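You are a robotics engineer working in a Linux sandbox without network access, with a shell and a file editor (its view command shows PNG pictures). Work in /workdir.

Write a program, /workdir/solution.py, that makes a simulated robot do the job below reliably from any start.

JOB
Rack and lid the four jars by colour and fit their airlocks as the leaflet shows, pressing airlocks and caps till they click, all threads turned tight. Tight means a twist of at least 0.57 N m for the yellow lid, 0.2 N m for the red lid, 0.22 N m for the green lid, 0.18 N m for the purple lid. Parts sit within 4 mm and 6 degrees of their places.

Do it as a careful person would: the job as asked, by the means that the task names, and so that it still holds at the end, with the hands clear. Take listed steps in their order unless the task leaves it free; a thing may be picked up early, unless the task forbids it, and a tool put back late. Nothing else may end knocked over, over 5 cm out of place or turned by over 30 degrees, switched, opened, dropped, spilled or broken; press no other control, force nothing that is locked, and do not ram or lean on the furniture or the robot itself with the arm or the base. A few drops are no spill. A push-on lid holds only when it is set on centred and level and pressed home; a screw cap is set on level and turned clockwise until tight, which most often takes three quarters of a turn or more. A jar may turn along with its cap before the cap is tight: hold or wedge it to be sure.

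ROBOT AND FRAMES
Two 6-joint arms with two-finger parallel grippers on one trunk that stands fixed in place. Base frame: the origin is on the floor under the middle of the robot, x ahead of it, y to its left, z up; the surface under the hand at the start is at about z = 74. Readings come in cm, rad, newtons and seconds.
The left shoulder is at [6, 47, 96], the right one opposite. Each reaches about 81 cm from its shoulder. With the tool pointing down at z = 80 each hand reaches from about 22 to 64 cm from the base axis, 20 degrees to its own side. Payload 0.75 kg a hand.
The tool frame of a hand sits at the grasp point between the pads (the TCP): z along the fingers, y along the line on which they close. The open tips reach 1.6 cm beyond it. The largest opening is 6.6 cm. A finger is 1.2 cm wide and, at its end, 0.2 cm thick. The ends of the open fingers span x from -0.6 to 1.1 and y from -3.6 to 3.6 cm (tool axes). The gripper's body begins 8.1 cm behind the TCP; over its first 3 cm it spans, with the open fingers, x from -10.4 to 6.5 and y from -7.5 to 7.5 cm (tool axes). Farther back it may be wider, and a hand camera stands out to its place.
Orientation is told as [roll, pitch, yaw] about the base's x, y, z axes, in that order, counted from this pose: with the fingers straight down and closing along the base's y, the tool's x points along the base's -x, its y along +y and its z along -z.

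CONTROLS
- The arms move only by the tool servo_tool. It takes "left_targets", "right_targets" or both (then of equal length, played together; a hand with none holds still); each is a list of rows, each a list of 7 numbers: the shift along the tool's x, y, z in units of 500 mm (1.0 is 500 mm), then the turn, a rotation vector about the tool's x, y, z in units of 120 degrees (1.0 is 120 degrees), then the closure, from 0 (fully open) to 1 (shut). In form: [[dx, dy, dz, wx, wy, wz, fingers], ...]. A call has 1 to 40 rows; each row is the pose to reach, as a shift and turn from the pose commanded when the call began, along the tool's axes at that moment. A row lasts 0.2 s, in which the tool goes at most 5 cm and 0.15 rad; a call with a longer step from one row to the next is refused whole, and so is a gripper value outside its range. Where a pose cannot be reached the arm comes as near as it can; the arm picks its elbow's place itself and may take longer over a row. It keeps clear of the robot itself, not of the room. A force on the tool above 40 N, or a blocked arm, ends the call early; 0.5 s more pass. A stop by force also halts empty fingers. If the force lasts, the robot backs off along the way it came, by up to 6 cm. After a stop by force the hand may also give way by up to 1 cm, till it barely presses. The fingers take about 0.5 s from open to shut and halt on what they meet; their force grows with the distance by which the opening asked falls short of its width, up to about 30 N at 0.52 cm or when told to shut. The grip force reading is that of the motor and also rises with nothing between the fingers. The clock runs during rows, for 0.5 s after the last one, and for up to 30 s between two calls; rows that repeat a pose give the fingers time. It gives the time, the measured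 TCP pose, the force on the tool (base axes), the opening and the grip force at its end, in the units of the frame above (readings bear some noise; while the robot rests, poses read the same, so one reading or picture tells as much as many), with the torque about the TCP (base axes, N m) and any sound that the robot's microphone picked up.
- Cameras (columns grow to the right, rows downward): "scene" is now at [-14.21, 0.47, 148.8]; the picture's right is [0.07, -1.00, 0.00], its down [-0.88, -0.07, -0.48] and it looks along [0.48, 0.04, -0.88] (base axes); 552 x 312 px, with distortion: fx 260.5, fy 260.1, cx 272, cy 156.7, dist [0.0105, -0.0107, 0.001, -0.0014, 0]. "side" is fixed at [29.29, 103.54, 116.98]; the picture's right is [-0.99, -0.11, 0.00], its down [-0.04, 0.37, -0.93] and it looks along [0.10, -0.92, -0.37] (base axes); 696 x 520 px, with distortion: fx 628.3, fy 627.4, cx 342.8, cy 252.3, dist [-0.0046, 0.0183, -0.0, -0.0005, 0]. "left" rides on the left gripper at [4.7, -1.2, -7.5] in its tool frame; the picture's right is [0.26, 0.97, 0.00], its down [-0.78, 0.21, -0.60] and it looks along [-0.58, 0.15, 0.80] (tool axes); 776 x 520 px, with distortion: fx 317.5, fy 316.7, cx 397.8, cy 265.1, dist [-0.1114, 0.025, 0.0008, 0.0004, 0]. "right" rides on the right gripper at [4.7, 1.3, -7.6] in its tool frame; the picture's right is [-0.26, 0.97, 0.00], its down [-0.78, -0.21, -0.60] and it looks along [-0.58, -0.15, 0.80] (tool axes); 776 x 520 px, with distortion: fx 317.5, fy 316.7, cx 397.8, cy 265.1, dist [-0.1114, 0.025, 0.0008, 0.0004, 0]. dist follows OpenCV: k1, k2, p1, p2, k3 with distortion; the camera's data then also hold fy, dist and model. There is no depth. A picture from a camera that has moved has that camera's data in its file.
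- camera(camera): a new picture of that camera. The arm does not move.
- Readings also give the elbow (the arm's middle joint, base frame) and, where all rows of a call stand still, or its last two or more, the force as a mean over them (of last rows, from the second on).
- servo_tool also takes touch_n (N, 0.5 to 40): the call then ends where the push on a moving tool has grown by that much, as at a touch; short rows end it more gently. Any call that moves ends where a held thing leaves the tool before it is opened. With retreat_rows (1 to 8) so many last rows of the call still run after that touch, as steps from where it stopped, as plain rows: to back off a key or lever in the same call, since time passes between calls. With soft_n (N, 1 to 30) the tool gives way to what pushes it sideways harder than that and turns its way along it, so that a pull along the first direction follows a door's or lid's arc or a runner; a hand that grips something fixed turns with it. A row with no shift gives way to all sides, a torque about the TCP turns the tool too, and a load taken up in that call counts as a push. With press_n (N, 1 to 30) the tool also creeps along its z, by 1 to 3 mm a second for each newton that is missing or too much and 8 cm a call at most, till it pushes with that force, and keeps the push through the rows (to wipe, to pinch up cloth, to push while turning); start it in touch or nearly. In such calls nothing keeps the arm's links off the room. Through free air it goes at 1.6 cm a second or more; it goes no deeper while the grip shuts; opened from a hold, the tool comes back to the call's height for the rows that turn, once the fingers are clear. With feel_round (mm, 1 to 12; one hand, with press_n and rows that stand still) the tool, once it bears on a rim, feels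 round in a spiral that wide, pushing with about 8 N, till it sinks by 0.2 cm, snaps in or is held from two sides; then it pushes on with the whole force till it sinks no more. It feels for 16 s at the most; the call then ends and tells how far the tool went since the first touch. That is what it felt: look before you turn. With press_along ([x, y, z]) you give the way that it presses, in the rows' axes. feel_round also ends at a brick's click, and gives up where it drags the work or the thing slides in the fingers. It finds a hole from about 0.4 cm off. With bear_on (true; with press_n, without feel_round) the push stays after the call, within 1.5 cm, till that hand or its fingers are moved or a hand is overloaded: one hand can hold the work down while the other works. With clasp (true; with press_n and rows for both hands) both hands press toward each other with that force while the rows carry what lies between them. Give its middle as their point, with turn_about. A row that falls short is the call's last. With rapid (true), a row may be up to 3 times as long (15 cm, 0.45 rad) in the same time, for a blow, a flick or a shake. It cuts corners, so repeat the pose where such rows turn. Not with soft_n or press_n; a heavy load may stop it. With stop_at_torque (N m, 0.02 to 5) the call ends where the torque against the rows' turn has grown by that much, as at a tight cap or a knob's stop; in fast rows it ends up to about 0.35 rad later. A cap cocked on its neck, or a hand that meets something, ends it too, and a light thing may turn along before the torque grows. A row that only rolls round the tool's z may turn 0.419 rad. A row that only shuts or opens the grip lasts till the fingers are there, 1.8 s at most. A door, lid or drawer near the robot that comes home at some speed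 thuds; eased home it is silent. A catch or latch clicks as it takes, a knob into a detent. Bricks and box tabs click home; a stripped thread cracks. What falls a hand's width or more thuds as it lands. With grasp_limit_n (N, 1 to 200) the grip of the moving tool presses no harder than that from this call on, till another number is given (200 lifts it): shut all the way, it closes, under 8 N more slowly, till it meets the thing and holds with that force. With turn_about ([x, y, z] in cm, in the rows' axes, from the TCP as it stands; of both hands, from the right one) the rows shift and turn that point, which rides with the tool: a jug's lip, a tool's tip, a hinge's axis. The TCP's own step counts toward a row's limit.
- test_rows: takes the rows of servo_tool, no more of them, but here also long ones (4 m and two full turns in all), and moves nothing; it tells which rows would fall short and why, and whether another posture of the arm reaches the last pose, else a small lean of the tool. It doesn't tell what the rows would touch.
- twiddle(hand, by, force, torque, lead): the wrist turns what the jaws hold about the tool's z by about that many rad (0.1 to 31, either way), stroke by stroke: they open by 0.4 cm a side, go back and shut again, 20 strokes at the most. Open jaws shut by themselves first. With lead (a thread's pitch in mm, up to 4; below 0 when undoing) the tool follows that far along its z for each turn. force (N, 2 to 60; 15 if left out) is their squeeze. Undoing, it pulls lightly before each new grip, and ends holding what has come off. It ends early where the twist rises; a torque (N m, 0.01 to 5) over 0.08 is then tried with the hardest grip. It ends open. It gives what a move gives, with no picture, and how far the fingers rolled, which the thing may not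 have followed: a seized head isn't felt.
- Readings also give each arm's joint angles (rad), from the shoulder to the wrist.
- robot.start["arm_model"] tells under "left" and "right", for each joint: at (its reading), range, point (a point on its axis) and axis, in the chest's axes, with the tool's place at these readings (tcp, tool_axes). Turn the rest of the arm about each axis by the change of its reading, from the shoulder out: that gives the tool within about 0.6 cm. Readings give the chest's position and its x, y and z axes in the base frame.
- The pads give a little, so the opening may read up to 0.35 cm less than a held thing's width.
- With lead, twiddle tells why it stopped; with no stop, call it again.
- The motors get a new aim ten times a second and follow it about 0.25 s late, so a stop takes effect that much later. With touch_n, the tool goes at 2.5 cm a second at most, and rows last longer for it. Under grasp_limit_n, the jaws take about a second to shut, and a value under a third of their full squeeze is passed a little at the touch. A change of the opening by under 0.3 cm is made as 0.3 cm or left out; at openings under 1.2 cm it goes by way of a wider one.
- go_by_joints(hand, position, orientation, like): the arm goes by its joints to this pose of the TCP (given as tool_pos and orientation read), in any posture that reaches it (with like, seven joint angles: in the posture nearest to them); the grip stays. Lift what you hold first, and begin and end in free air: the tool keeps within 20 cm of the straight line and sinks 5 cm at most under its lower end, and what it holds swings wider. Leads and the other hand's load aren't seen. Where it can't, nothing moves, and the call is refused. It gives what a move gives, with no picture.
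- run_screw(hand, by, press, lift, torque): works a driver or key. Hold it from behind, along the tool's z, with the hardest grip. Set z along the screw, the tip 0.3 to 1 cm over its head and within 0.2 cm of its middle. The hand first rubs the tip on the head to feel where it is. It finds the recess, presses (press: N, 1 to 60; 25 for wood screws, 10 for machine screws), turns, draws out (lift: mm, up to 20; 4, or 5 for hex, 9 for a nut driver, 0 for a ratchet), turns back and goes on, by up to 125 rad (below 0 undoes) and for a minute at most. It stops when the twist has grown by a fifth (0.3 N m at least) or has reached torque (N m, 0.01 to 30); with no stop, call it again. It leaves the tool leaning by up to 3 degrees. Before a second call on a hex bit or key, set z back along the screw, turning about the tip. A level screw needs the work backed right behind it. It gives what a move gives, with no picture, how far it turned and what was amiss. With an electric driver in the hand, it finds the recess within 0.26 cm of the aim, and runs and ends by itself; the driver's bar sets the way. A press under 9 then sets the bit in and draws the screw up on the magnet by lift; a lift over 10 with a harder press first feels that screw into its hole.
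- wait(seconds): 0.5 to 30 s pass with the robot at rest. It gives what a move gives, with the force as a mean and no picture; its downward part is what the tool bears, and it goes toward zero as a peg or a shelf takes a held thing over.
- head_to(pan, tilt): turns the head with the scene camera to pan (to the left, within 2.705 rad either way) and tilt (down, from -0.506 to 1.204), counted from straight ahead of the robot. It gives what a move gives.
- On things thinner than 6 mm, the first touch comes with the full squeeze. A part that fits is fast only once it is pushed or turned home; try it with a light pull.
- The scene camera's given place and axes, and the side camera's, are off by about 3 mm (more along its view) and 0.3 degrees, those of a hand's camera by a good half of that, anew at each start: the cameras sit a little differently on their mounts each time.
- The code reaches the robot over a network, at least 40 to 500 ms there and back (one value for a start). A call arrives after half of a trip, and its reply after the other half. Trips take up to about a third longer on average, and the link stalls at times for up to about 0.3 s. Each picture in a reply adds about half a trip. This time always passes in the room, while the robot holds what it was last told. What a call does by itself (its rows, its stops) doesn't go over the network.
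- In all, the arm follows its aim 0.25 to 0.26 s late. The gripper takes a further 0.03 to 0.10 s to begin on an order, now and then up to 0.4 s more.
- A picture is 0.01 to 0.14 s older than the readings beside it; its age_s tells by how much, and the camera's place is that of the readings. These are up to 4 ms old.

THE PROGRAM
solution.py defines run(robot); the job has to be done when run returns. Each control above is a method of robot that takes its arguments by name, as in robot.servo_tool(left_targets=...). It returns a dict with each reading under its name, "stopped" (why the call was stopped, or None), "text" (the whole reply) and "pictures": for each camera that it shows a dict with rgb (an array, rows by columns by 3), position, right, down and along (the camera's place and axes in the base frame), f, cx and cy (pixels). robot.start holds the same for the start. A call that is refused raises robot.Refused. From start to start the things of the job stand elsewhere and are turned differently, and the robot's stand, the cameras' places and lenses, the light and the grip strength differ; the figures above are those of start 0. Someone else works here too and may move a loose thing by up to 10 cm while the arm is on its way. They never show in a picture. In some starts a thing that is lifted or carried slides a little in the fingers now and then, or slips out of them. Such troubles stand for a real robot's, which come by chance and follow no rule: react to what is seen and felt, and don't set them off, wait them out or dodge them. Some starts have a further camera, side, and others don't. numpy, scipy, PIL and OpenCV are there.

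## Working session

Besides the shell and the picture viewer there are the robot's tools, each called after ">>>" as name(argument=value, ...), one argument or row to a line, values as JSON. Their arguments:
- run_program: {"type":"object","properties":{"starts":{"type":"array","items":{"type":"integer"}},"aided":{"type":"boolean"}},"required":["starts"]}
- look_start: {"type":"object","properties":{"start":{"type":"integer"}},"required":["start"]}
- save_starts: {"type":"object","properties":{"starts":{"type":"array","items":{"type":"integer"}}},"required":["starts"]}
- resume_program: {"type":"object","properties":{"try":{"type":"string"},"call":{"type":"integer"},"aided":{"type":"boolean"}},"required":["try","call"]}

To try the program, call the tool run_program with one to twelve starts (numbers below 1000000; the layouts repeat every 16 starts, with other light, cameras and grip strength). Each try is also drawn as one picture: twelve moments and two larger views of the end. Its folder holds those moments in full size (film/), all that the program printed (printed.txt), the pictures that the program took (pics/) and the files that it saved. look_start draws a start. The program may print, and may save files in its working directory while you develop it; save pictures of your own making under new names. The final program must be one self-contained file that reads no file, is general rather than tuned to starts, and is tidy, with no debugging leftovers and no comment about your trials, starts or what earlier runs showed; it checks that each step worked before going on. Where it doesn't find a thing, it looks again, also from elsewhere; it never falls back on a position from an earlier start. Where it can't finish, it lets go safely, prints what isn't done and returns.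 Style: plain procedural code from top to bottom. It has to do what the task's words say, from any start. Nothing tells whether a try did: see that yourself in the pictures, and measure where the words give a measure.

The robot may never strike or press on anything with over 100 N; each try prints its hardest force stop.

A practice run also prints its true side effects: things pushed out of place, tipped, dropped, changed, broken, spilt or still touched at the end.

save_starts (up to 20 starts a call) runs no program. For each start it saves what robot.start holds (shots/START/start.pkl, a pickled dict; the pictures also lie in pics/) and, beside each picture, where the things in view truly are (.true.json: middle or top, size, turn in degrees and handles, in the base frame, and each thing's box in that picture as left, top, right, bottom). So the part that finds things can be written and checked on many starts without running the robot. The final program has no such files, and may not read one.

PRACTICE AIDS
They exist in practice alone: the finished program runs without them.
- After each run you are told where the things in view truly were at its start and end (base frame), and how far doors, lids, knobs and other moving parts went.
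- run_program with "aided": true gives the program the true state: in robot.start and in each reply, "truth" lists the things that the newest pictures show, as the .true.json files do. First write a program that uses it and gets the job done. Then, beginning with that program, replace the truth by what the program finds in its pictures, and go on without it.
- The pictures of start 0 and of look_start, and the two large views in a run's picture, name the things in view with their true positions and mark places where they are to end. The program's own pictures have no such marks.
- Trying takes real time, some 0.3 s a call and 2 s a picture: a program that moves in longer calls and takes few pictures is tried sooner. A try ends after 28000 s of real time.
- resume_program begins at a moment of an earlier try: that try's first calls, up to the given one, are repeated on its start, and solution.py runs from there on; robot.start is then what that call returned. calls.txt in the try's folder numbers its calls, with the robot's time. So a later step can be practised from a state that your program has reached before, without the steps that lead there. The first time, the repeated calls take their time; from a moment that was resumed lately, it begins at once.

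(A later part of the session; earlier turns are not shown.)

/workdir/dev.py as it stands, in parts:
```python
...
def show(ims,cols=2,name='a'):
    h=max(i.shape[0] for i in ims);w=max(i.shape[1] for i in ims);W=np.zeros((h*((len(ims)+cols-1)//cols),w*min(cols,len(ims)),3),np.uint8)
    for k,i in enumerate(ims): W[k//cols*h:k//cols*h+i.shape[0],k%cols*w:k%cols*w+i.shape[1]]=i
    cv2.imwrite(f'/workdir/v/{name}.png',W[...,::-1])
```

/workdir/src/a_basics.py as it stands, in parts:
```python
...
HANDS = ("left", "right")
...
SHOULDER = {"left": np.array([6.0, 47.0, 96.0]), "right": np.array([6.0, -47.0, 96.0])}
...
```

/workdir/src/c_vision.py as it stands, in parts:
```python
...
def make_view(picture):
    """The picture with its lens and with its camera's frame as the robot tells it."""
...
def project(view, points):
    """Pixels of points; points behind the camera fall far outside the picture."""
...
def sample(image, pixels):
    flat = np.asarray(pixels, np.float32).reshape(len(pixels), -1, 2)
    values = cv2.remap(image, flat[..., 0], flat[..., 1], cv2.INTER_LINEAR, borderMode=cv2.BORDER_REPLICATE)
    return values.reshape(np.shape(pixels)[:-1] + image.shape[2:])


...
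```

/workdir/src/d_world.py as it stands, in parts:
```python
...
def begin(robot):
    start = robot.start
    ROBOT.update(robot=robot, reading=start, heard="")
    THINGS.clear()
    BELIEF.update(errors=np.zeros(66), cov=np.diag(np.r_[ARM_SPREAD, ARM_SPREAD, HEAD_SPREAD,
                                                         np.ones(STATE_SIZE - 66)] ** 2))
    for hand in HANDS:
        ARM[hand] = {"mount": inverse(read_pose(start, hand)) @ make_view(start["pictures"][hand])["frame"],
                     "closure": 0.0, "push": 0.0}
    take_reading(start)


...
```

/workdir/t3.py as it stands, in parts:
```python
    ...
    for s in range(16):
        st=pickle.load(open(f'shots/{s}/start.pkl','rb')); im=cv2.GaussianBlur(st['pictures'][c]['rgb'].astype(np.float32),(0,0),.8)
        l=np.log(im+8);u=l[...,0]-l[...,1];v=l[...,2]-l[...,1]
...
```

>>> run_program(
  starts=[0,16,48],
  aided=true,
)

```text
start 0: the program ran to its end; ended at 238 s after 112 calls; force stops 0; side effects: none; picture: runs/007_start0/film.png
truly, at the start (base frame, cm): jar rack middle [41.4, 13.1, 75.8], turned -85.0 degrees; yellow banded jar middle [48.4, 37.2, 80.5], turned -90.0 degrees; blue float middle [42.7, -20.2, 76.7], turned 79.0 degrees; red banded jar middle [49.5, 55.4, 80.5], turned -96.0 degrees; blue float middle [37.7, -18.7, 76.7], turned -24.0 degrees; green banded jar middle [39.6, 52.8, 80.5], turned -90.0 degrees; blue float middle [27.3, -10.5, 76.7], turned 173.0 degrees; purple banded jar middle [48.4, 45.0, 80.5], turned -90.0 degrees; blue float middle [42.5, -29.2, 76.7], turned -116.0 degrees; yellow lid middle [30.8, 45.0, 75.9], turned -90.0 degrees; clear airlock middle [48.1, -12.3, 79.8], turned -90.0 degrees; white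 dust cap middle [34.1, -12.3, 75.6], turned -90.0 degrees; red lid middle [39.6, 37.2, 75.9], turned -90.0 degrees; clear airlock middle [61.0, -22.1, 75.6], turned 172.0 degrees; white dust cap middle [29.6, -18.1, 75.6], turned -90.0 degrees; green lid middle [30.8, 37.2, 75.9], turned -90.0 degrees
truly, at the end (base frame, cm): jar rack middle [41.5, 12.9, 75.8], turned -86.0 degrees; yellow banded jar middle [41.0, 26.4, 80.5], turned 82.0 degrees; blue float middle [42.7, -20.2, 76.7], turned 79.0 degrees; red banded jar middle [49.5, 55.4, 80.5], turned -96.0 degrees; blue float middle [37.7, -18.7, 76.7], turned -24.0 degrees; green banded jar middle [39.6, 52.8, 80.5], turned -90.0 degrees; blue float middle [27.3, -10.5, 76.7], turned 173.0 degrees; purple banded jar middle [48.4, 45.0, 80.5], turned -90.0 degrees; blue float middle [42.5, -29.2, 76.7], turned -116.0 degrees; yellow lid middle [41.0, 26.4, 85.7], turned 6.0 degrees; clear airlock middle [48.1, -12.3, 79.8], turned -90.0 degrees; white dust cap middle [34.1, -12.3, 75.6], turned -90.0 degrees; red lid middle [39.6, 37.2, 75.9], turned -90.0 degrees; clear airlock middle [61.0, -22.1, 75.6], turned 172.0 degrees; white dust cap middle [29.6, -18.1, 75.6], turned -90.0 degrees; green lid middle [30.8, 37.2, 75.9], turned -90.0 degrees
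, 1)
87 turn 20 [41.06 26.53 86.06] q6 1.86 F [5.0, -1.1, 12.9] T [0.24, 0.0, 0.29] w 5.14 [] ([41.1, 26.4, 85.7], -78.0, 0) ([41.1, 26.4, 80.5], -2.0, 0)
88 turn 20 [40.99 26.51 85.94] q6 2.33 F [-1.0, 3.4, 26.5] T [-0.13, -0.15, 0.46] w 5.14 [] ([41.0, 26.4, 85.7], -105.0, 0) ([41.0, 26.4, 80.5], -29.0, 0)
90 open [41.09 26.25 86.81] q6 2.34 F [6.8, -4.3, -4.3] T [0.29, 0.25, -0.06] w 6.24 [] ([41.0, 26.5, 85.7], -105.0, 0) ([41.1, 26.5, 80.5], -30.0, 0) ([41.5, 12.9, 75.8], -86.0, 0)
94 shut [41.16 26.67 86.77] q6 -2.03 F [2.9, -1.5, 1.4] T [-0.02, 0.22, 0.01] w 5.22 [] ([41.2, 26.5, 85.7], -105.0, 1) ([41.1, 26.5, 80.5], -29.0, 1)
95 turn 30 [40.98 26.65 86.71] q6 -1.56 F [-0.7, 0.0, 35.5] T [-0.2, -0.32, 0.49] w 5.22 [] ([40.9, 26.5, 85.7], -132.0, 0) ([40.9, 26.5, 80.5], -56.0, 0)
96 turn 30 [41.04 26.49 86.7 ] q6 -1.08 F [-4.2, 2.8, 30.2] T [0.12, 0.12, 0.4] w 5.22 [] ([40.9, 26.3, 85.7], -160.0, 0) ([40.9, 26.3, 80.5], -84.0, 0)
97 turn 30 [41.27 26.59 86.69] q6 -0.59 F [3.5, -3.4, 29.1] T [0.18, 0.12, 0.41] w 5.22 [] ([41.2, 26.5, 85.7], 172.0, 0) ([41.2, 26.5, 80.5], -112.0, 0)
98 turn 30 [40.98 26.31 86.65] q6 -0.10 F [10.2, -7.9, 24.9] T [0.26, -0.04, 0.25] w 5.22 [] ([40.9, 26.3, 85.7], 144.0, 0) ([40.9, 26.3, 80.5], -140.0, 0)
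99 turn 30 [41.05 26.37 86.59] q6 0.38 F [10.0, -8.2, 34.2] T [0.06, 0.42, 0.45] w 5.18 [] ([41.0, 26.4, 85.7], 117.0, 0) ([41.0, 26.4, 80.5], -167.0, 0)
100 turn 30 [41.16 26.41 86.53] q6 0.88 F [1.3, -0.7, 26.0] T [-0.31, -0.14, 0.38] w 5.18 [] ([41.2, 26.4, 85.7], 89.0, 0) ([41.2, 26.4, 80.5], 165.0, 0)
101 turn 30 [40.82 26.29 86.51] q6 1.38 F [12.8, -9.1, 28.1] T [0.27, 0.47, 0.22] w 5.18 [] ([40.9, 26.3, 85.7], 62.0, 0) ([40.9, 26.3, 80.5], 137.0, 0)
102 turn 30 [40.96 26.51 86.4 ] q6 1.86 F [-9.2, 3.4, 35.1] T [0.03, -0.17, 0.35] w 5.17 [] ([41.0, 26.5, 85.7], 35.0, 0) ([41.0, 26.5, 80.5], 110.0, 0)
103 turn 30 [40.79 26.37 86.37] q6 2.38 F [-5.4, 3.2, 17.9] T [-0.05, -0.19, 0.1] w 5.17 [] ([40.9, 26.3, 85.7], 6.0, 0) ([40.9, 26.3, 80.5], 82.0, 0)
105 open [40.92 26.4  86.42] q6 2.37 F [2.7, -2.3, -4.1] T [0.19, 0.3, 0.01] w 6.18 [] ([41.0, 26.4, 85.7], 6.0, 0) ([41.0, 26.4, 80.5], 81.0, 0) ([41.5, 12.9, 75.8], -86.0, 0)
109 shut [41.11 26.51 86.35] q6 -2.01 F [5.8, -2.4, 1.7] T [-0.02, 0.23, 0.05] w 5.09 [] ([41.1, 26.4, 85.7], 6.0, 1) ([41.1, 26.4, 80.5], 82.0, 1)
111 up [41.09 26.64 92.15] q6 -2.00 F [-1.8, 0.8, -9.1] T [-0.09, -0.32, -0.05] w 6.58 [] ([41.0, 26.4, 85.7], 6.0, 0) ([41.0, 26.4, 80.5], 82.0, 0)

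start 16: the program ran to its end; ended at 244 s after 120 calls; force stops 16, the hardest at 40 N; side effects: none; picture: runs/007_start16/film.png
truly, at the start (base frame, cm): jar rack middle [41.4, 13.1, 75.8], turned -85.0 degrees; yellow banded jar middle [48.4, 37.2, 80.5], turned -90.0 degrees; blue float middle [42.7, -20.2, 76.7], turned 79.0 degrees; red banded jar middle [49.5, 55.4, 80.5], turned -96.0 degrees; blue float middle [37.7, -18.7, 76.7], turned -25.0 degrees; green banded jar middle [39.6, 52.8, 80.5], turned -90.0 degrees; blue float middle [27.3, -10.5, 76.7], turned 173.0 degrees; purple banded jar middle [48.4, 45.0, 80.5], turned -90.0 degrees; blue float middle [42.5, -29.2, 76.7], turned -116.0 degrees; yellow lid middle [30.8, 45.0, 75.9], turned -90.0 degrees; clear airlock middle [48.1, -12.3, 79.8], turned -90.0 degrees; white dust cap middle [34.1, -12.3, 75.6], turned -90.0 degrees; red lid middle [39.6, 37.2, 75.9], turned -90.0 degrees; clear airlock middle [61.0, -22.1, 75.6], turned 172.0 degrees; white dust cap middle [29.6, -18.1, 75.6], turned -90.0 degrees; green lid middle [30.8, 37.2, 75.9], turned -90.0 degrees
truly, at the end (base frame, cm): jar rack middle [41.2, 13.2, 75.8], turned -86.0 degrees; yellow banded jar middle [48.4, 37.2, 80.5], turned -90.0 degrees; blue float middle [42.7, -20.2, 76.7], turned 79.0 degrees; red banded jar middle [49.5, 55.4, 80.5], turned -96.0 degrees; blue float middle [37.7, -18.7, 76.7], turned -25.0 degrees; green banded jar middle [42.0, 8.8, 80.5], turned 65.0 degrees; blue float middle [27.3, -10.5, 76.7], turned 173.0 degrees; purple banded jar middle [48.4, 45.0, 80.5], turned -90.0 degrees; blue float middle [42.5, -29.2, 76.7], turned -116.0 degrees; yellow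 lid middle [30.8, 45.0, 75.9], turned -90.0 degrees; clear airlock middle [48.1, -12.3, 79.8], turned -90.0 degrees; white dust cap middle [34.1, -12.3, 75.6], turned -90.0 degrees; red lid middle [39.6, 37.2, 75.9], turned -90.0 degrees; clear airlock middle [61.0, -22.1, 75.6], turned 172.0 degrees; white dust cap middle [29.6, -18.1, 75.6], turned -90.0 degrees; green lid middle [42.0, 8.8, 85.7], turned -29.0 degrees
readings are from after the stop); the commanded pose is now the measured one'] ([42.2, 8.6, 85.7], 51.0, 0) ([42.2, 8.6, 80.5], 144.0, 0)
107 turn 30 [42.3   8.86 87.12] q6 1.34 F [-2.0, 2.9, 0.0] T [-0.22, -0.17, -0.01] w 5.12 ['stops so far: 12, the hardest at 40 N', 'stopped in row 5 (left hand): the force on the tool passed its limit at 40 N (the readings are from after the stop); the commanded pose is now the measured one'] ([42.1, 8.6, 85.7], 36.0, 0) ([42.1, 8.5, 80.5], 130.0, 0)
108 turn 30 [42.37  8.82 87.11] q6 1.60 F [1.7, -1.5, 0.6] T [0.01, 0.07, -0.02] w 5.12 ['stops so far: 13, the hardest at 40 N', 'stopped in row 6 (left hand): the force on the tool passed its limit at 40 N (the readings are from after the stop); the commanded pose is now the measured one'] ([42.1, 8.6, 85.7], 21.0, 0) ([42.1, 8.6, 80.5], 114.0, 0)
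109 turn 30 [42.55  8.68 87.1 ] q6 1.87 F [-1.0, 0.4, 1.6] T [-0.23, -0.18, -0.16] w 5.12 ['stops so far: 14, the hardest at 40 N', 'stopped in row 6 (left hand): the force on the tool passed its limit at 40 N (the readings are from after the stop); the commanded pose is now the measured one'] ([42.2, 8.5, 85.7], 6.0, 0) ([42.1, 8.5, 80.5], 99.0, 0)
110 turn 30 [42.46  8.67 87.1 ] q6 2.21 F [-0.9, 2.6, -1.4] T [-0.19, -0.14, -0.05] w 5.12 ['stops so far: 15, the hardest at 40 N', 'stopped in row 7 (left hand): the force on the tool passed its limit at 40 N (the readings are from after the stop); the commanded pose is now the measured one'] ([42.1, 8.6, 85.7], -13.0, 0) ([42.1, 8.6, 80.5], 80.0, 0)
111 turn 30 [42.47  8.6  87.1 ] q6 2.48 F [-1.3, 2.0, -0.5] T [-0.21, -0.14, -0.02] w 5.12 ['stops so far: 16, the hardest at 40 N', 'stopped in row 6 (left hand): the force on the tool passed its limit at 40 N (the readings are from after the stop); the commanded pose is now the measured one'] ([42.0, 8.6, 85.7], -29.0, 0) ([42.0, 8.6, 80.5], 64.0, 0)
113 open [42.31  8.77 87.11] q6 2.47 F [-1.4, 2.7, -0.9] T [-0.09, -0.08, 0.02] w 6.21 ['stops so far: 16, the hardest at 40 N'] ([42.0, 8.8, 85.7], -29.0, 0) ([42.0, 8.8, 80.5], 65.0, 0) ([41.2, 13.2, 75.8], -86.0, 0)
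117 shut [42.14  8.67 87.13] q6 -2.02 F [-5.0, 5.8, 2.5] T [0.25, 0.04, 0.02] w 5.14 ['stops so far: 16, the hardest at 40 N'] ([42.1, 8.8, 85.7], -29.0, 1) ([42.0, 8.8, 80.5], 65.0, 1)
119 up [42.1   8.58 92.09] q6 -2.02 F [-0.6, -0.5, -8.6] T [-0.19, -0.33, -0.02] w 6.6 ['stops so far: 16, the hardest at 40 N'] ([42.0, 8.8, 85.7], -29.0, 0) ([42.0, 8.8, 80.5], 65.0, 0)

start 48: the program ran to its end; ended at 119 s after 59 calls; force stops 0; side effects: none; picture: runs/007_start48/film.png
truly, at the start (base frame, cm): jar rack middle [41.4, 13.1, 75.8], turned -85.0 degrees; yellow banded jar middle [48.4, 37.2, 80.5], turned -90.0 degrees; blue float middle [42.7, -20.2, 76.7], turned 79.0 degrees; red banded jar middle [49.5, 55.4, 80.5], turned -96.0 degrees; blue float middle [37.7, -18.7, 76.7], turned -25.0 degrees; green banded jar middle [39.6, 52.8, 80.5], turned -90.0 degrees; blue float middle [27.3, -10.5, 76.7], turned 173.0 degrees; purple banded jar middle [48.4, 45.0, 80.5], turned -90.0 degrees; blue float middle [42.5, -29.2, 76.7], turned -116.0 degrees; yellow lid middle [30.8, 45.0, 75.9], turned -90.0 degrees; clear airlock middle [48.1, -12.3, 79.8], turned -90.0 degrees; white dust cap middle [34.1, -12.3, 75.6], turned -90.0 degrees; red lid middle [39.6, 37.2, 75.9], turned -90.0 degrees; clear airlock middle [61.0, -22.1, 75.6], turned 172.0 degrees; white dust cap middle [29.6, -18.1, 75.6], turned -90.0 degrees; green lid middle [30.8, 37.2, 75.9], turned -90.0 degrees
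truly, at the end (base frame, cm): jar rack middle [41.4, 13.1, 75.8], turned -86.0 degrees; yellow banded jar middle [48.4, 37.2, 80.5], turned -90.0 degrees; blue float middle [42.7, -20.2, 76.7], turned 79.0 degrees; red banded jar middle [49.5, 55.4, 80.5], turned -96.0 degrees; blue float middle [37.7, -18.7, 76.7], turned -25.0 degrees; green banded jar middle [42.3, 8.9, 80.5], turned -97.0 degrees; blue float middle [27.3, -10.5, 76.7], turned 173.0 degrees; purple banded jar middle [48.4, 45.0, 80.5], turned -90.0 degrees; blue float middle [42.5, -29.2, 76.7], turned -116.0 degrees; yellow lid middle [30.8, 45.0, 75.9], turned -90.0 degrees; clear airlock middle [48.1, -12.3, 79.8], turned -90.0 degrees; white dust cap middle [34.1, -12.3, 75.6], turned -90.0 degrees; red lid middle [39.6, 37.2, 75.9], turned -90.0 degrees; clear airlock middle [61.0, -22.1, 75.6], turned 172.0 degrees; white dust cap middle [29.6, -18.1, 75.6], turned -90.0 degrees; green lid middle [42.3, 8.9, 85.9], turned 9.0 degrees
6.14] q6 0.17 F [5.4, -0.7, -1.1] T [0.03, 0.3, -0.04] w 4.33 []
local [ 0.06 -0.02 -1.   -0.04 -0.02  5.5 ]
  est [42.4   8.91 83.27] aim [42.35  8.7  83.1 ]
29 in [42.86  8.82 86.52] q6 -0.77 F [4.8, -5.7, 13.2] T [0.65, 0.3, 0.0] w 4.33 [] ([42.6, 8.7, 80.6], -87.0, 3)
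jar est [42.23  8.59 80.52] [([42.3, 8.6, 80.5], -87.0, 0)]
41 grip [30.76 37.23 76.97] q6 -1.46 F [10.2, -3.4, -1.6] T [0.1, 0.28, 0.07] w 5.08 []
local [-0.01  0.   -1.    0.06 -0.01  0.98]
  est [42.23  8.61 86.86] aim [42.23  8.6  86.96]
49 over [42.25  8.65 87.84] q6 -1.85 F [5.3, -4.6, 5.5] T [0.32, 0.15, 0.03] w 5.08 [] ([42.2, 8.7, 86.8], -91.0, 0) ([42.3, 8.6, 80.5], -87.0, 0)
50 on [42.35  8.57 87.58] q6 -1.85 F [3.1, -3.6, 5.8] T [0.34, 0.17, 0.05] w 5.08 [] ([42.3, 8.6, 86.5], -91.0, 0) ([42.3, 8.6, 80.5], -87.0, 0)
51 push [42.28  8.66 87.23] q6 -1.85 F [-11.1, 14.1, 4.8] T [-0.5, -0.46, -0.02] w 5.08 [] ([42.2, 8.7, 86.2], -91.0, 1) ([42.2, 8.7, 80.5], -87.0, 0)
52 twiddle 0.3 [42.4   8.51 90.24] q6 3.05 F [-9.9, 10.7, -5.4] T [-0.28, -0.14, 0.0] w 6.49 ['stopped: the force on the tool changed by as much as was asked; the commanded pose is now the measured one', 'fingers rolled: 4.538', 'strokes: 2'] ([42.3, 8.9, 85.9], 9.0, 0) ([42.3, 8.9, 80.5], -97.0, 0) ([41.4, 13.1, 75.8], -86.0, 0)
53 twiddle 0.3 [42.39  8.47 90.42] q6 3.06 F [-1.4, 1.1, -1.6] T [-0.21, -0.11, -0.03] w 0.0 ['fingers rolled: 0.0', 'strokes: 0', 'stopped: the jaws are shut, and hold nothing'] ([42.3, 8.9, 85.9], 9.0, 0) ([42.3, 8.9, 80.5], -97.0, 0) ([41.4, 13.1, 75.8], -86.0, 0)
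54 twiddle 0.6 [42.39  8.46 90.43] q6 3.06 F [0.1, 1.5, -0.5] T [-0.21, -0.07, 0.0] w 0.0 ['fingers rolled: 0.0', 'strokes: 0', 'stopped: the jaws are shut, and hold nothing'] ([42.3, 8.9, 85.9], 9.0, 0) ([42.3, 8.9, 80.5], -97.0, 0) ([41.4, 13.1, 75.8], -86.0, 0)
55 twiddle 1.0 [42.38  8.46 90.44] q6 3.06 F [-0.1, 0.6, 0.0] T [-0.2, -0.04, 0.0] w 0.0 ['fingers rolled: 0.0', 'strokes: 0', 'stopped: the jaws are shut, and hold nothing'] ([42.3, 8.9, 85.9], 9.0, 0) ([42.3, 8.9, 80.5], -97.0, 0) ([41.4, 13.1, 75.8], -86.0, 0)
56 twiddle 1.5 [42.37  8.45 90.45] q6 3.06 F [0.1, 1.4, -0.1] T [-0.16, -0.08, -0.02] w 0.0 ['fingers rolled: 0.0', 'strokes: 0', 'stopped: the jaws are shut, and hold nothing'] ([42.3, 8.9, 85.9], 9.0, 0) ([42.3, 8.9, 80.5], -97.0, 0) ([41.4, 13.1, 75.8], -86.0, 0)
58 up [42.37  8.33 96.4 ] q6 3.06 F [-17.7, 19.6, -7.6] T [-0.32, -0.19, 0.0] w 6.56 [] ([42.3, 8.9, 85.9], 9.0, 0) ([42.3, 8.9, 80.5], -97.0, 0)
```

```bash
cd /workdir && head -32 runs/007_start0/printed.txt | cut -c1-170; echo; head -32 runs/007_start16/printed.txt | sed -e "s/\['stops.*'\]/STOP/" | cut -c1-170
```

```text
18 grip [48.43 37.19 85.94] q6 -0.23 F [-3.0, 1.2, 6.5] T [-0.19, -0.28, -0.01] w 4.48 []
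local [-0.02 -0.01 -1.   -0.02 -0.09  5.59]
  est [40.75 26.68 83.22] aim [40.93 26.64 83.1 ]
27 in [41.04 26.84 85.99] q6 -0.50 F [8.4, -4.8, 11.9] T [0.46, 0.5, 0.11] w 4.34 [] ([41.0, 26.6, 80.5], -90.0, 1)
jar est [41.04 26.49 80.5 ] [([41.1, 26.5, 80.5], -90.0, 0)]
40 grip [30.96 45.12 77.05] q6 -1.15 F [-2.1, 2.2, 1.2] T [-0.06, -0.18, 0.08] w 5.14 []
local [-0.    0.02 -1.    0.11 -0.08  1.05]
  est [41.04 26.59 86.96] aim [41.04 26.49 86.95]
48 over [41.03 26.71 88.  ] q6 -1.58 F [1.7, -2.3, 6.6] T [0.28, 0.23, 0.0] w 5.14 [] ([41.0, 26.6, 86.9], -91.0, 1) ([41.1, 26.5, 80.5], -90.0, 0)
49 on [41.09 26.66 87.36] q6 -1.58 F [-1.0, 1.2, 5.5] T [0.26, 0.21, -0.06] w 5.14 [] ([41.1, 26.6, 86.3], -90.0, 1) ([41.1, 26.6, 80.5], -90.0, 0)
50 push [40.98 26.63 87.28] q6 -1.57 F [2.2, -1.2, 6.3] T [-0.08, -0.29, -0.02] w 5.14 [] ([41.0, 26.5, 86.2], -91.0, 0) ([40.9, 26.6, 80.5], -90.0, 0)
51 turn 5 [41.24 26.55 87.27] q6 -1.08 F [-1.2, 1.4, 5.2] T [0.23, 0.13, 0.11] w 5.12 [] ([41.2, 26.4, 86.2], -120.0, 0) ([41.2, 26.5, 80.5], -111.0, 0)
52 turn 5 [41.21 26.48 87.26] q6 -0.59 F [-5.2, 2.9, 4.2] T [-0.26, -0.16, 0.11] w 5.12 [] ([41.2, 26.4, 86.2], -148.0, 1) ([41.2, 26.5, 80.5], -116.0, 1)
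53 turn 5 [41.06 26.5  87.23] q6 -0.08 F [9.6, -5.7, 0.0] T [0.16, 0.09, 0.0] w 5.14 [] ([41.1, 26.4, 86.1], -177.0, 0) ([41.1, 26.5, 80.5], -134.0, 0)
54 turn 5 [41.08 26.42 87.18] q6 0.41 F [7.2, -3.8, 9.6] T [-0.02, 0.42, 0.15] w 5.14 [] ([41.1, 26.4, 86.1], 155.0, 1) ([41.1, 26.4, 80.5], -138.0, 1)
55 turn 5 [41.06 26.54 87.17] q6 0.92 F [10.5, -5.0, -1.0] T [0.17, 0.28, 0.11] w 5.14 [] ([41.1, 26.5, 86.1], 126.0, 1) ([41.1, 26.5, 80.5], -138.0, 0)
56 turn 5 [41.1  26.52 87.13] q6 1.42 F [-1.0, 2.3, 8.7] T [0.3, 0.1, 0.03] w 5.14 [] ([41.2, 26.5, 86.0], 98.0, 0) ([41.2, 26.5, 80.5], -140.0, 0)
57 turn 5 [40.88 26.57 87.11] q6 1.93 F [2.8, -1.7, -3.8] T [-0.05, -0.37, -0.05] w 5.14 [] ([41.0, 26.5, 86.0], 69.0, 0) ([41.0, 26.5, 80.5], -142.0, 0)
58 turn 5 [40.92 26.53 87.05] q6 2.43 F [-9.4, 8.4, 10.5] T [0.07, -0.37, 0.04] w 5.12 [] ([41.0, 26.4, 86.0], 40.0, 0) ([41.0, 26.4, 80.5], -144.0, 0)
60 open [41.   26.46 87.1 ] q6 2.44 F [5.9, -3.7, -4.4] T [0.28, 0.26, -0.02] w 6.22 [] ([41.0, 26.4, 86.0], 40.0, 0) ([41.0, 26.4, 80.5], -144.0, 0) ([41.4, 13.1, 75.8],
64 shut [40.98 26.68 86.98] q6 -2.02 F [-3.5, 1.2, -0.4] T [-0.12, -0.43, -0.02] w 5.15 [] ([41.0, 26.5, 86.0], 40.0, 0) ([41.0, 26.5, 80.5], -144.0, 0)
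65 turn 10 [41.23 26.66 86.91] q6 -1.52 F [4.5, -1.1, 16.5] T [0.11, 0.2, 0.06] w 5.15 [] ([41.2, 26.4, 85.9], 11.0, 0) ([41.2, 26.5, 80.5], -155.0, 0)
66 turn 10 [41.28 26.57 86.9 ] q6 -1.03 F [-0.2, 1.8, 9.5] T [0.1, 0.06, 0.05] w 5.15 [] ([41.2, 26.4, 85.9], -17.0, 1) ([41.2, 26.5, 80.5], -158.0, 1)
67 turn 10 [41.15 26.5  86.85] q6 -0.54 F [14.1, -6.4, 5.7] T [-0.24, 0.15, 0.18] w 5.15 [] ([41.0, 26.4, 85.9], -46.0, 1) ([41.1, 26.5, 80.5], -158.0, 1)
68 turn 10 [41.1  26.48 86.82] q6 -0.04 F [5.1, -4.0, 4.8] T [-0.15, -0.07, 0.08] w 5.15 [] ([41.0, 26.5, 85.9], -74.0, 0) ([41.0, 26.5, 80.5], -163.0, 0)
69 turn 10 [41.14 26.39 86.78] q6 0.46 F [8.6, -4.2, 10.7] T [0.02, 0.33, 0.06] w 5.15 [] ([41.1, 26.4, 85.8], -103.0, 0) ([41.1, 26.4, 80.5], -168.0, 0)
70 turn 10 [41.13 26.41 86.73] q6 0.96 F [11.8, -7.3, 9.7] T [0.09, 0.26, 0.02] w 5.15 [] ([41.1, 26.5, 85.8], -131.0, 0) ([41.2, 26.5, 80.5], -170.0, 0)
71 turn 10 [41.05 26.41 86.68] q6 1.47 F [5.7, -2.3, 5.6] T [-0.32, -0.19, 0.09] w 5.15 [] ([41.1, 26.5, 85.8], -160.0, 0) ([41.1, 26.5, 80.5], -173.0, 0)
72 turn 10 [41.03 26.43 86.65] q6 1.96 F [-4.5, 2.5, 16.7] T [-0.04, 0.08, 0.12] w 5.14 [] ([41.2, 26.4, 85.7], 172.0, 0) ([41.2, 26.4, 80.5], -174.0, 0)
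73 turn 10 [40.78 26.42 86.63] q6 2.47 F [0.3, 1.1, 0.1] T [-0.12, -0.24, 0.05] w 5.14 [] ([40.9, 26.3, 85.7], 143.0, 0) ([40.9, 26.4, 80.5], 164.0, 0)
75 open [41.02 26.41 86.65] q6 2.47 F [-1.7, 1.3, 0.2] T [-0.11, 0.06, 0.02] w 6.24 [] ([41.1, 26.4, 85.7], 143.0, 0) ([41.1, 26.4, 80.5], 163.0, 0) ([41.4, 13.1, 75.8], 
79 shut [41.1  26.45 86.53] q6 -2.02 F [5.3, -2.5, 2.3] T [0.0, 0.25, 0.08] w 5.14 [] ([41.1, 26.4, 85.7], 143.0, 0) ([41.1, 26.4, 80.5], 163.0, 0)

20 grip [39.72 52.85 86.18] q6 0.16 F [6.3, 0.9, -0.3] T [-0.17, 0.31, 0.08] w 4.33 []
local [ 0.05 -0.01 -1.    0.09 -0.02  5.52]
  est [42.2   8.56 83.69] aim [42.35  8.7  83.1 ]
29 in [42.88  8.83 86.43] q6 -0.77 F [7.2, -6.7, 15.6] T [0.38, 0.45, 0.02] w 4.33 [] ([42.5, 8.8, 80.6], -90.0, 4)
jar est [42.19  8.76 80.52] [([42.2, 8.8, 80.5], -90.0, 0)]
40 grip [30.75 37.1  76.9 ] q6 -1.42 F [2.5, -0.2, 7.9] T [0.13, 0.4, 0.08] w 5.08 []
local [-0.02 -0.   -1.   -0.07  0.02  0.96]
  est [42.12  8.74 87.04] aim [42.18  8.78 86.97]
48 over [42.09  8.65 88.01] q6 -1.87 F [1.9, -3.0, 5.1] T [0.27, 0.23, 0.09] w 5.07 [] ([42.1, 8.9, 86.9], -93.0, 0) ([42.2, 8.8, 80.5], -90.0, 0)
49 on [42.21  8.66 87.26] q6 -1.87 F [-0.8, -0.3, 5.5] T [0.19, 0.11, -0.01] w 5.07 [] ([42.2, 8.9, 86.2], -93.0, 0) ([42.2, 8.9, 80.5], -90.0, 0)
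50 push [42.17  8.71 87.26] q6 -1.87 F [15.1, -17.0, 7.8] T [0.33, 0.37, 0.04] w 5.07 [] ([42.2, 8.9, 86.2], -93.0, 0) ([42.2, 8.9, 80.5], -90.0, 0)
51 turn 5 [42.12  8.72 87.24] q6 -1.38 F [15.4, -16.3, 4.6] T [0.07, 0.18, 0.09] w 5.07 [] ([42.2, 8.9, 86.1], -121.0, 0) ([42.2, 8.9, 80.5], -94.0, 0)
52 turn 5 [42.11  8.76 87.21] q6 -0.88 F [13.0, -13.6, 1.9] T [0.13, 0.1, 0.05] w 5.07 [] ([42.3, 8.8, 86.1], -150.0, 0) ([42.3, 8.8, 80.5], -111.0, 0)
53 turn 5 [42.1   8.91 87.19] q6 -0.38 F [11.8, -13.2, 5.0] T [0.31, -0.11, 0.06] w 5.07 [] ([42.2, 8.8, 86.1], -178.0, 0) ([42.2, 8.8, 80.5], -113.0, 0)
54 turn 5 [42.16  8.9  87.14] q6 0.13 F [0.6, -2.2, 7.4] T [0.23, -0.07, 0.03] w 5.07 [] ([42.2, 8.7, 86.1], 153.0, 0) ([42.2, 8.7, 80.5], -124.0, 0)
55 turn 5 [42.22  8.71 87.15] q6 0.62 F [-4.3, 4.8, 4.6] T [-0.16, -0.08, 0.08] w 5.07 [] ([42.2, 8.5, 86.1], 125.0, 0) ([42.2, 8.5, 80.5], -139.0, 0)
56 turn 5 [42.4   9.01 87.12] q6 1.14 F [-13.4, 13.4, 4.2] T [-0.17, -0.5, 0.0] w 5.07 [] ([42.3, 8.8, 86.1], 96.0, 1) ([42.2, 8.8, 80.5], -147.0, 0)
57 turn 5 [42.38  8.87 87.1 ] q6 1.63 F [-12.7, 14.2, 3.8] T [-0.28, -0.09, 0.1] w 5.07 [] ([42.2, 8.7, 86.0], 67.0, 0) ([42.2, 8.7, 80.5], -156.0, 0)
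58 turn 5 [42.42  8.77 87.06] q6 2.13 F [-10.5, 14.0, 1.3] T [-0.36, -0.58, 0.03] w 5.07 [] ([42.2, 8.7, 86.0], 39.0, 0) ([42.2, 8.7, 80.5], -157.0, 0)
59 turn 5 [42.43  8.7  87.06] q6 2.63 F [-6.7, 8.2, 6.5] T [-0.33, -0.23, 0.11] w 5.07 [] ([42.2, 8.7, 86.0], 10.0, 0) ([42.2, 8.7, 80.5], -157.0, 0)
61 open [42.34  8.79 87.07] q6 2.62 F [-2.6, 3.8, -1.9] T [-0.3, -0.15, -0.01] w 6.17 [] ([42.2, 8.9, 85.9], 10.0, 0) ([42.2, 8.9, 80.5], -157.0, 0) ([41.4, 13.2, 75.8], 
65 shut [41.93  8.49 86.86] q6 -2.03 F [-6.4, 5.6, 2.0] T [-0.04, 0.24, 0.03] w 5.08 [] ([42.1, 8.9, 86.0], 10.0, 1) ([42.1, 8.9, 80.5], -157.0, 1)
66 turn 10 [41.85  8.54 86.83] q6 -1.53 F [7.6, -9.8, 12.9] T [0.54, 0.38, 0.11] w 5.08 [] ([42.1, 8.8, 85.9], -18.0, 1) ([42.1, 8.8, 80.5], -164.0, 0)
67 turn 10 [41.92  8.77 86.78] q6 -1.02 F [10.7, -15.7, 8.7] T [0.68, 0.43, 0.11] w 5.08 [] ([42.3, 8.9, 85.9], -47.0, 0) ([42.3, 8.8, 80.5], -165.0, 0)
68 turn 10 [41.98  8.99 86.77] q6 -0.52 F [8.0, -8.1, 8.8] T [0.62, 0.1, 0.09] w 5.08 [] ([42.3, 8.8, 85.9], -76.0, 0) ([42.3, 8.8, 80.5], -164.0, 0)
69 turn 10 [42.29  9.12 86.75] q6 -0.01 F [9.5, -11.6, 14.6] T [0.56, 0.12, 0.12] w 5.08 [] ([42.5, 8.8, 85.9], -104.0, 1) ([42.4, 8.8, 80.5], -164.0, 1)
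70 turn 10 [42.2   8.97 86.72] q6 0.49 F [-8.0, 8.9, 0.9] T [0.21, -0.09, 0.01] w 5.08 [] ([42.3, 8.5, 85.8], -133.0, 1) ([42.2, 8.5, 80.5], 179.0, 1)
71 turn 10 [42.47  8.97 86.7 ] q6 0.99 F [-10.2, 11.5, 13.0] T [-0.47, -0.82, 0.0] w 5.08 [] ([42.3, 8.5, 85.8], -161.0, 1) ([42.2, 8.6, 80.5], 177.0, 1)
72 turn 10 [42.54  8.89 86.66] q6 1.49 F [7.3, -5.5, 13.3] T [0.12, 0.06, 0.11] w 5.08 [] ([42.1, 8.6, 85.8], 171.0, 1) ([42.1, 8.6, 80.5], 173.0, 1)
73 turn 10 [42.5   8.77 86.65] q6 1.99 F [6.5, -3.2, 13.0] T [0.17, 0.15, 0.08] w 5.08 [] ([42.0, 8.6, 85.8], 142.0, 1) ([42.0, 8.7, 80.5], 170.0, 1)
74 turn 10 [42.44  8.63 86.59] q6 2.48 F [6.1, -5.5, 14.5] T [-0.05, 0.36, 0.14] w 5.08 [] ([41.9, 8.7, 85.7], 114.0, 1) ([41.9, 8.7, 80.5], 169.0, 1)
76 open [42.45  8.54 87.45] q6 2.47 F [17.9, -17.1, -1.8] T [0.02, 0.14, -0.01] w 6.19 [] ([42.1, 8.7, 85.7], 114.0, 0) ([42.1, 8.7, 80.5], 170.0, 0) ([41.2, 13.2, 75.8],
```

```bash
cd /workdir && cat > t12.py <<'E'
from dev import *
ims=[]
for s in range(16):
    st=pickle.load(open(f'shots/{s}/start.pkl','rb')); v=make_view(st['pictures']['scene']); rgb=np.asarray(st['pictures']['scene']['rgb'],np.float32)
    k=3.7
    X,Y=np.meshgrid(np.arange(75,18,-1/k),np.arange(75,-55,-1/k),indexing='ij')
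    im=sample(rgb,project(v,np.stack([X,Y,X*0+76],-1))).astype(np.uint8).copy()
    for h in HANDS: cv2.circle(im,(int((75-SHOULDER[h][1])*k),int((75-6)*k)),int(57*k),(0,255,255),1)
    cv2.putText(im,str(s),(2,14),0,.5,(255,255,0),1)
    ims.append(im)
show(ims,3)
E
python3 t12.py
```

```text
(no output)
```

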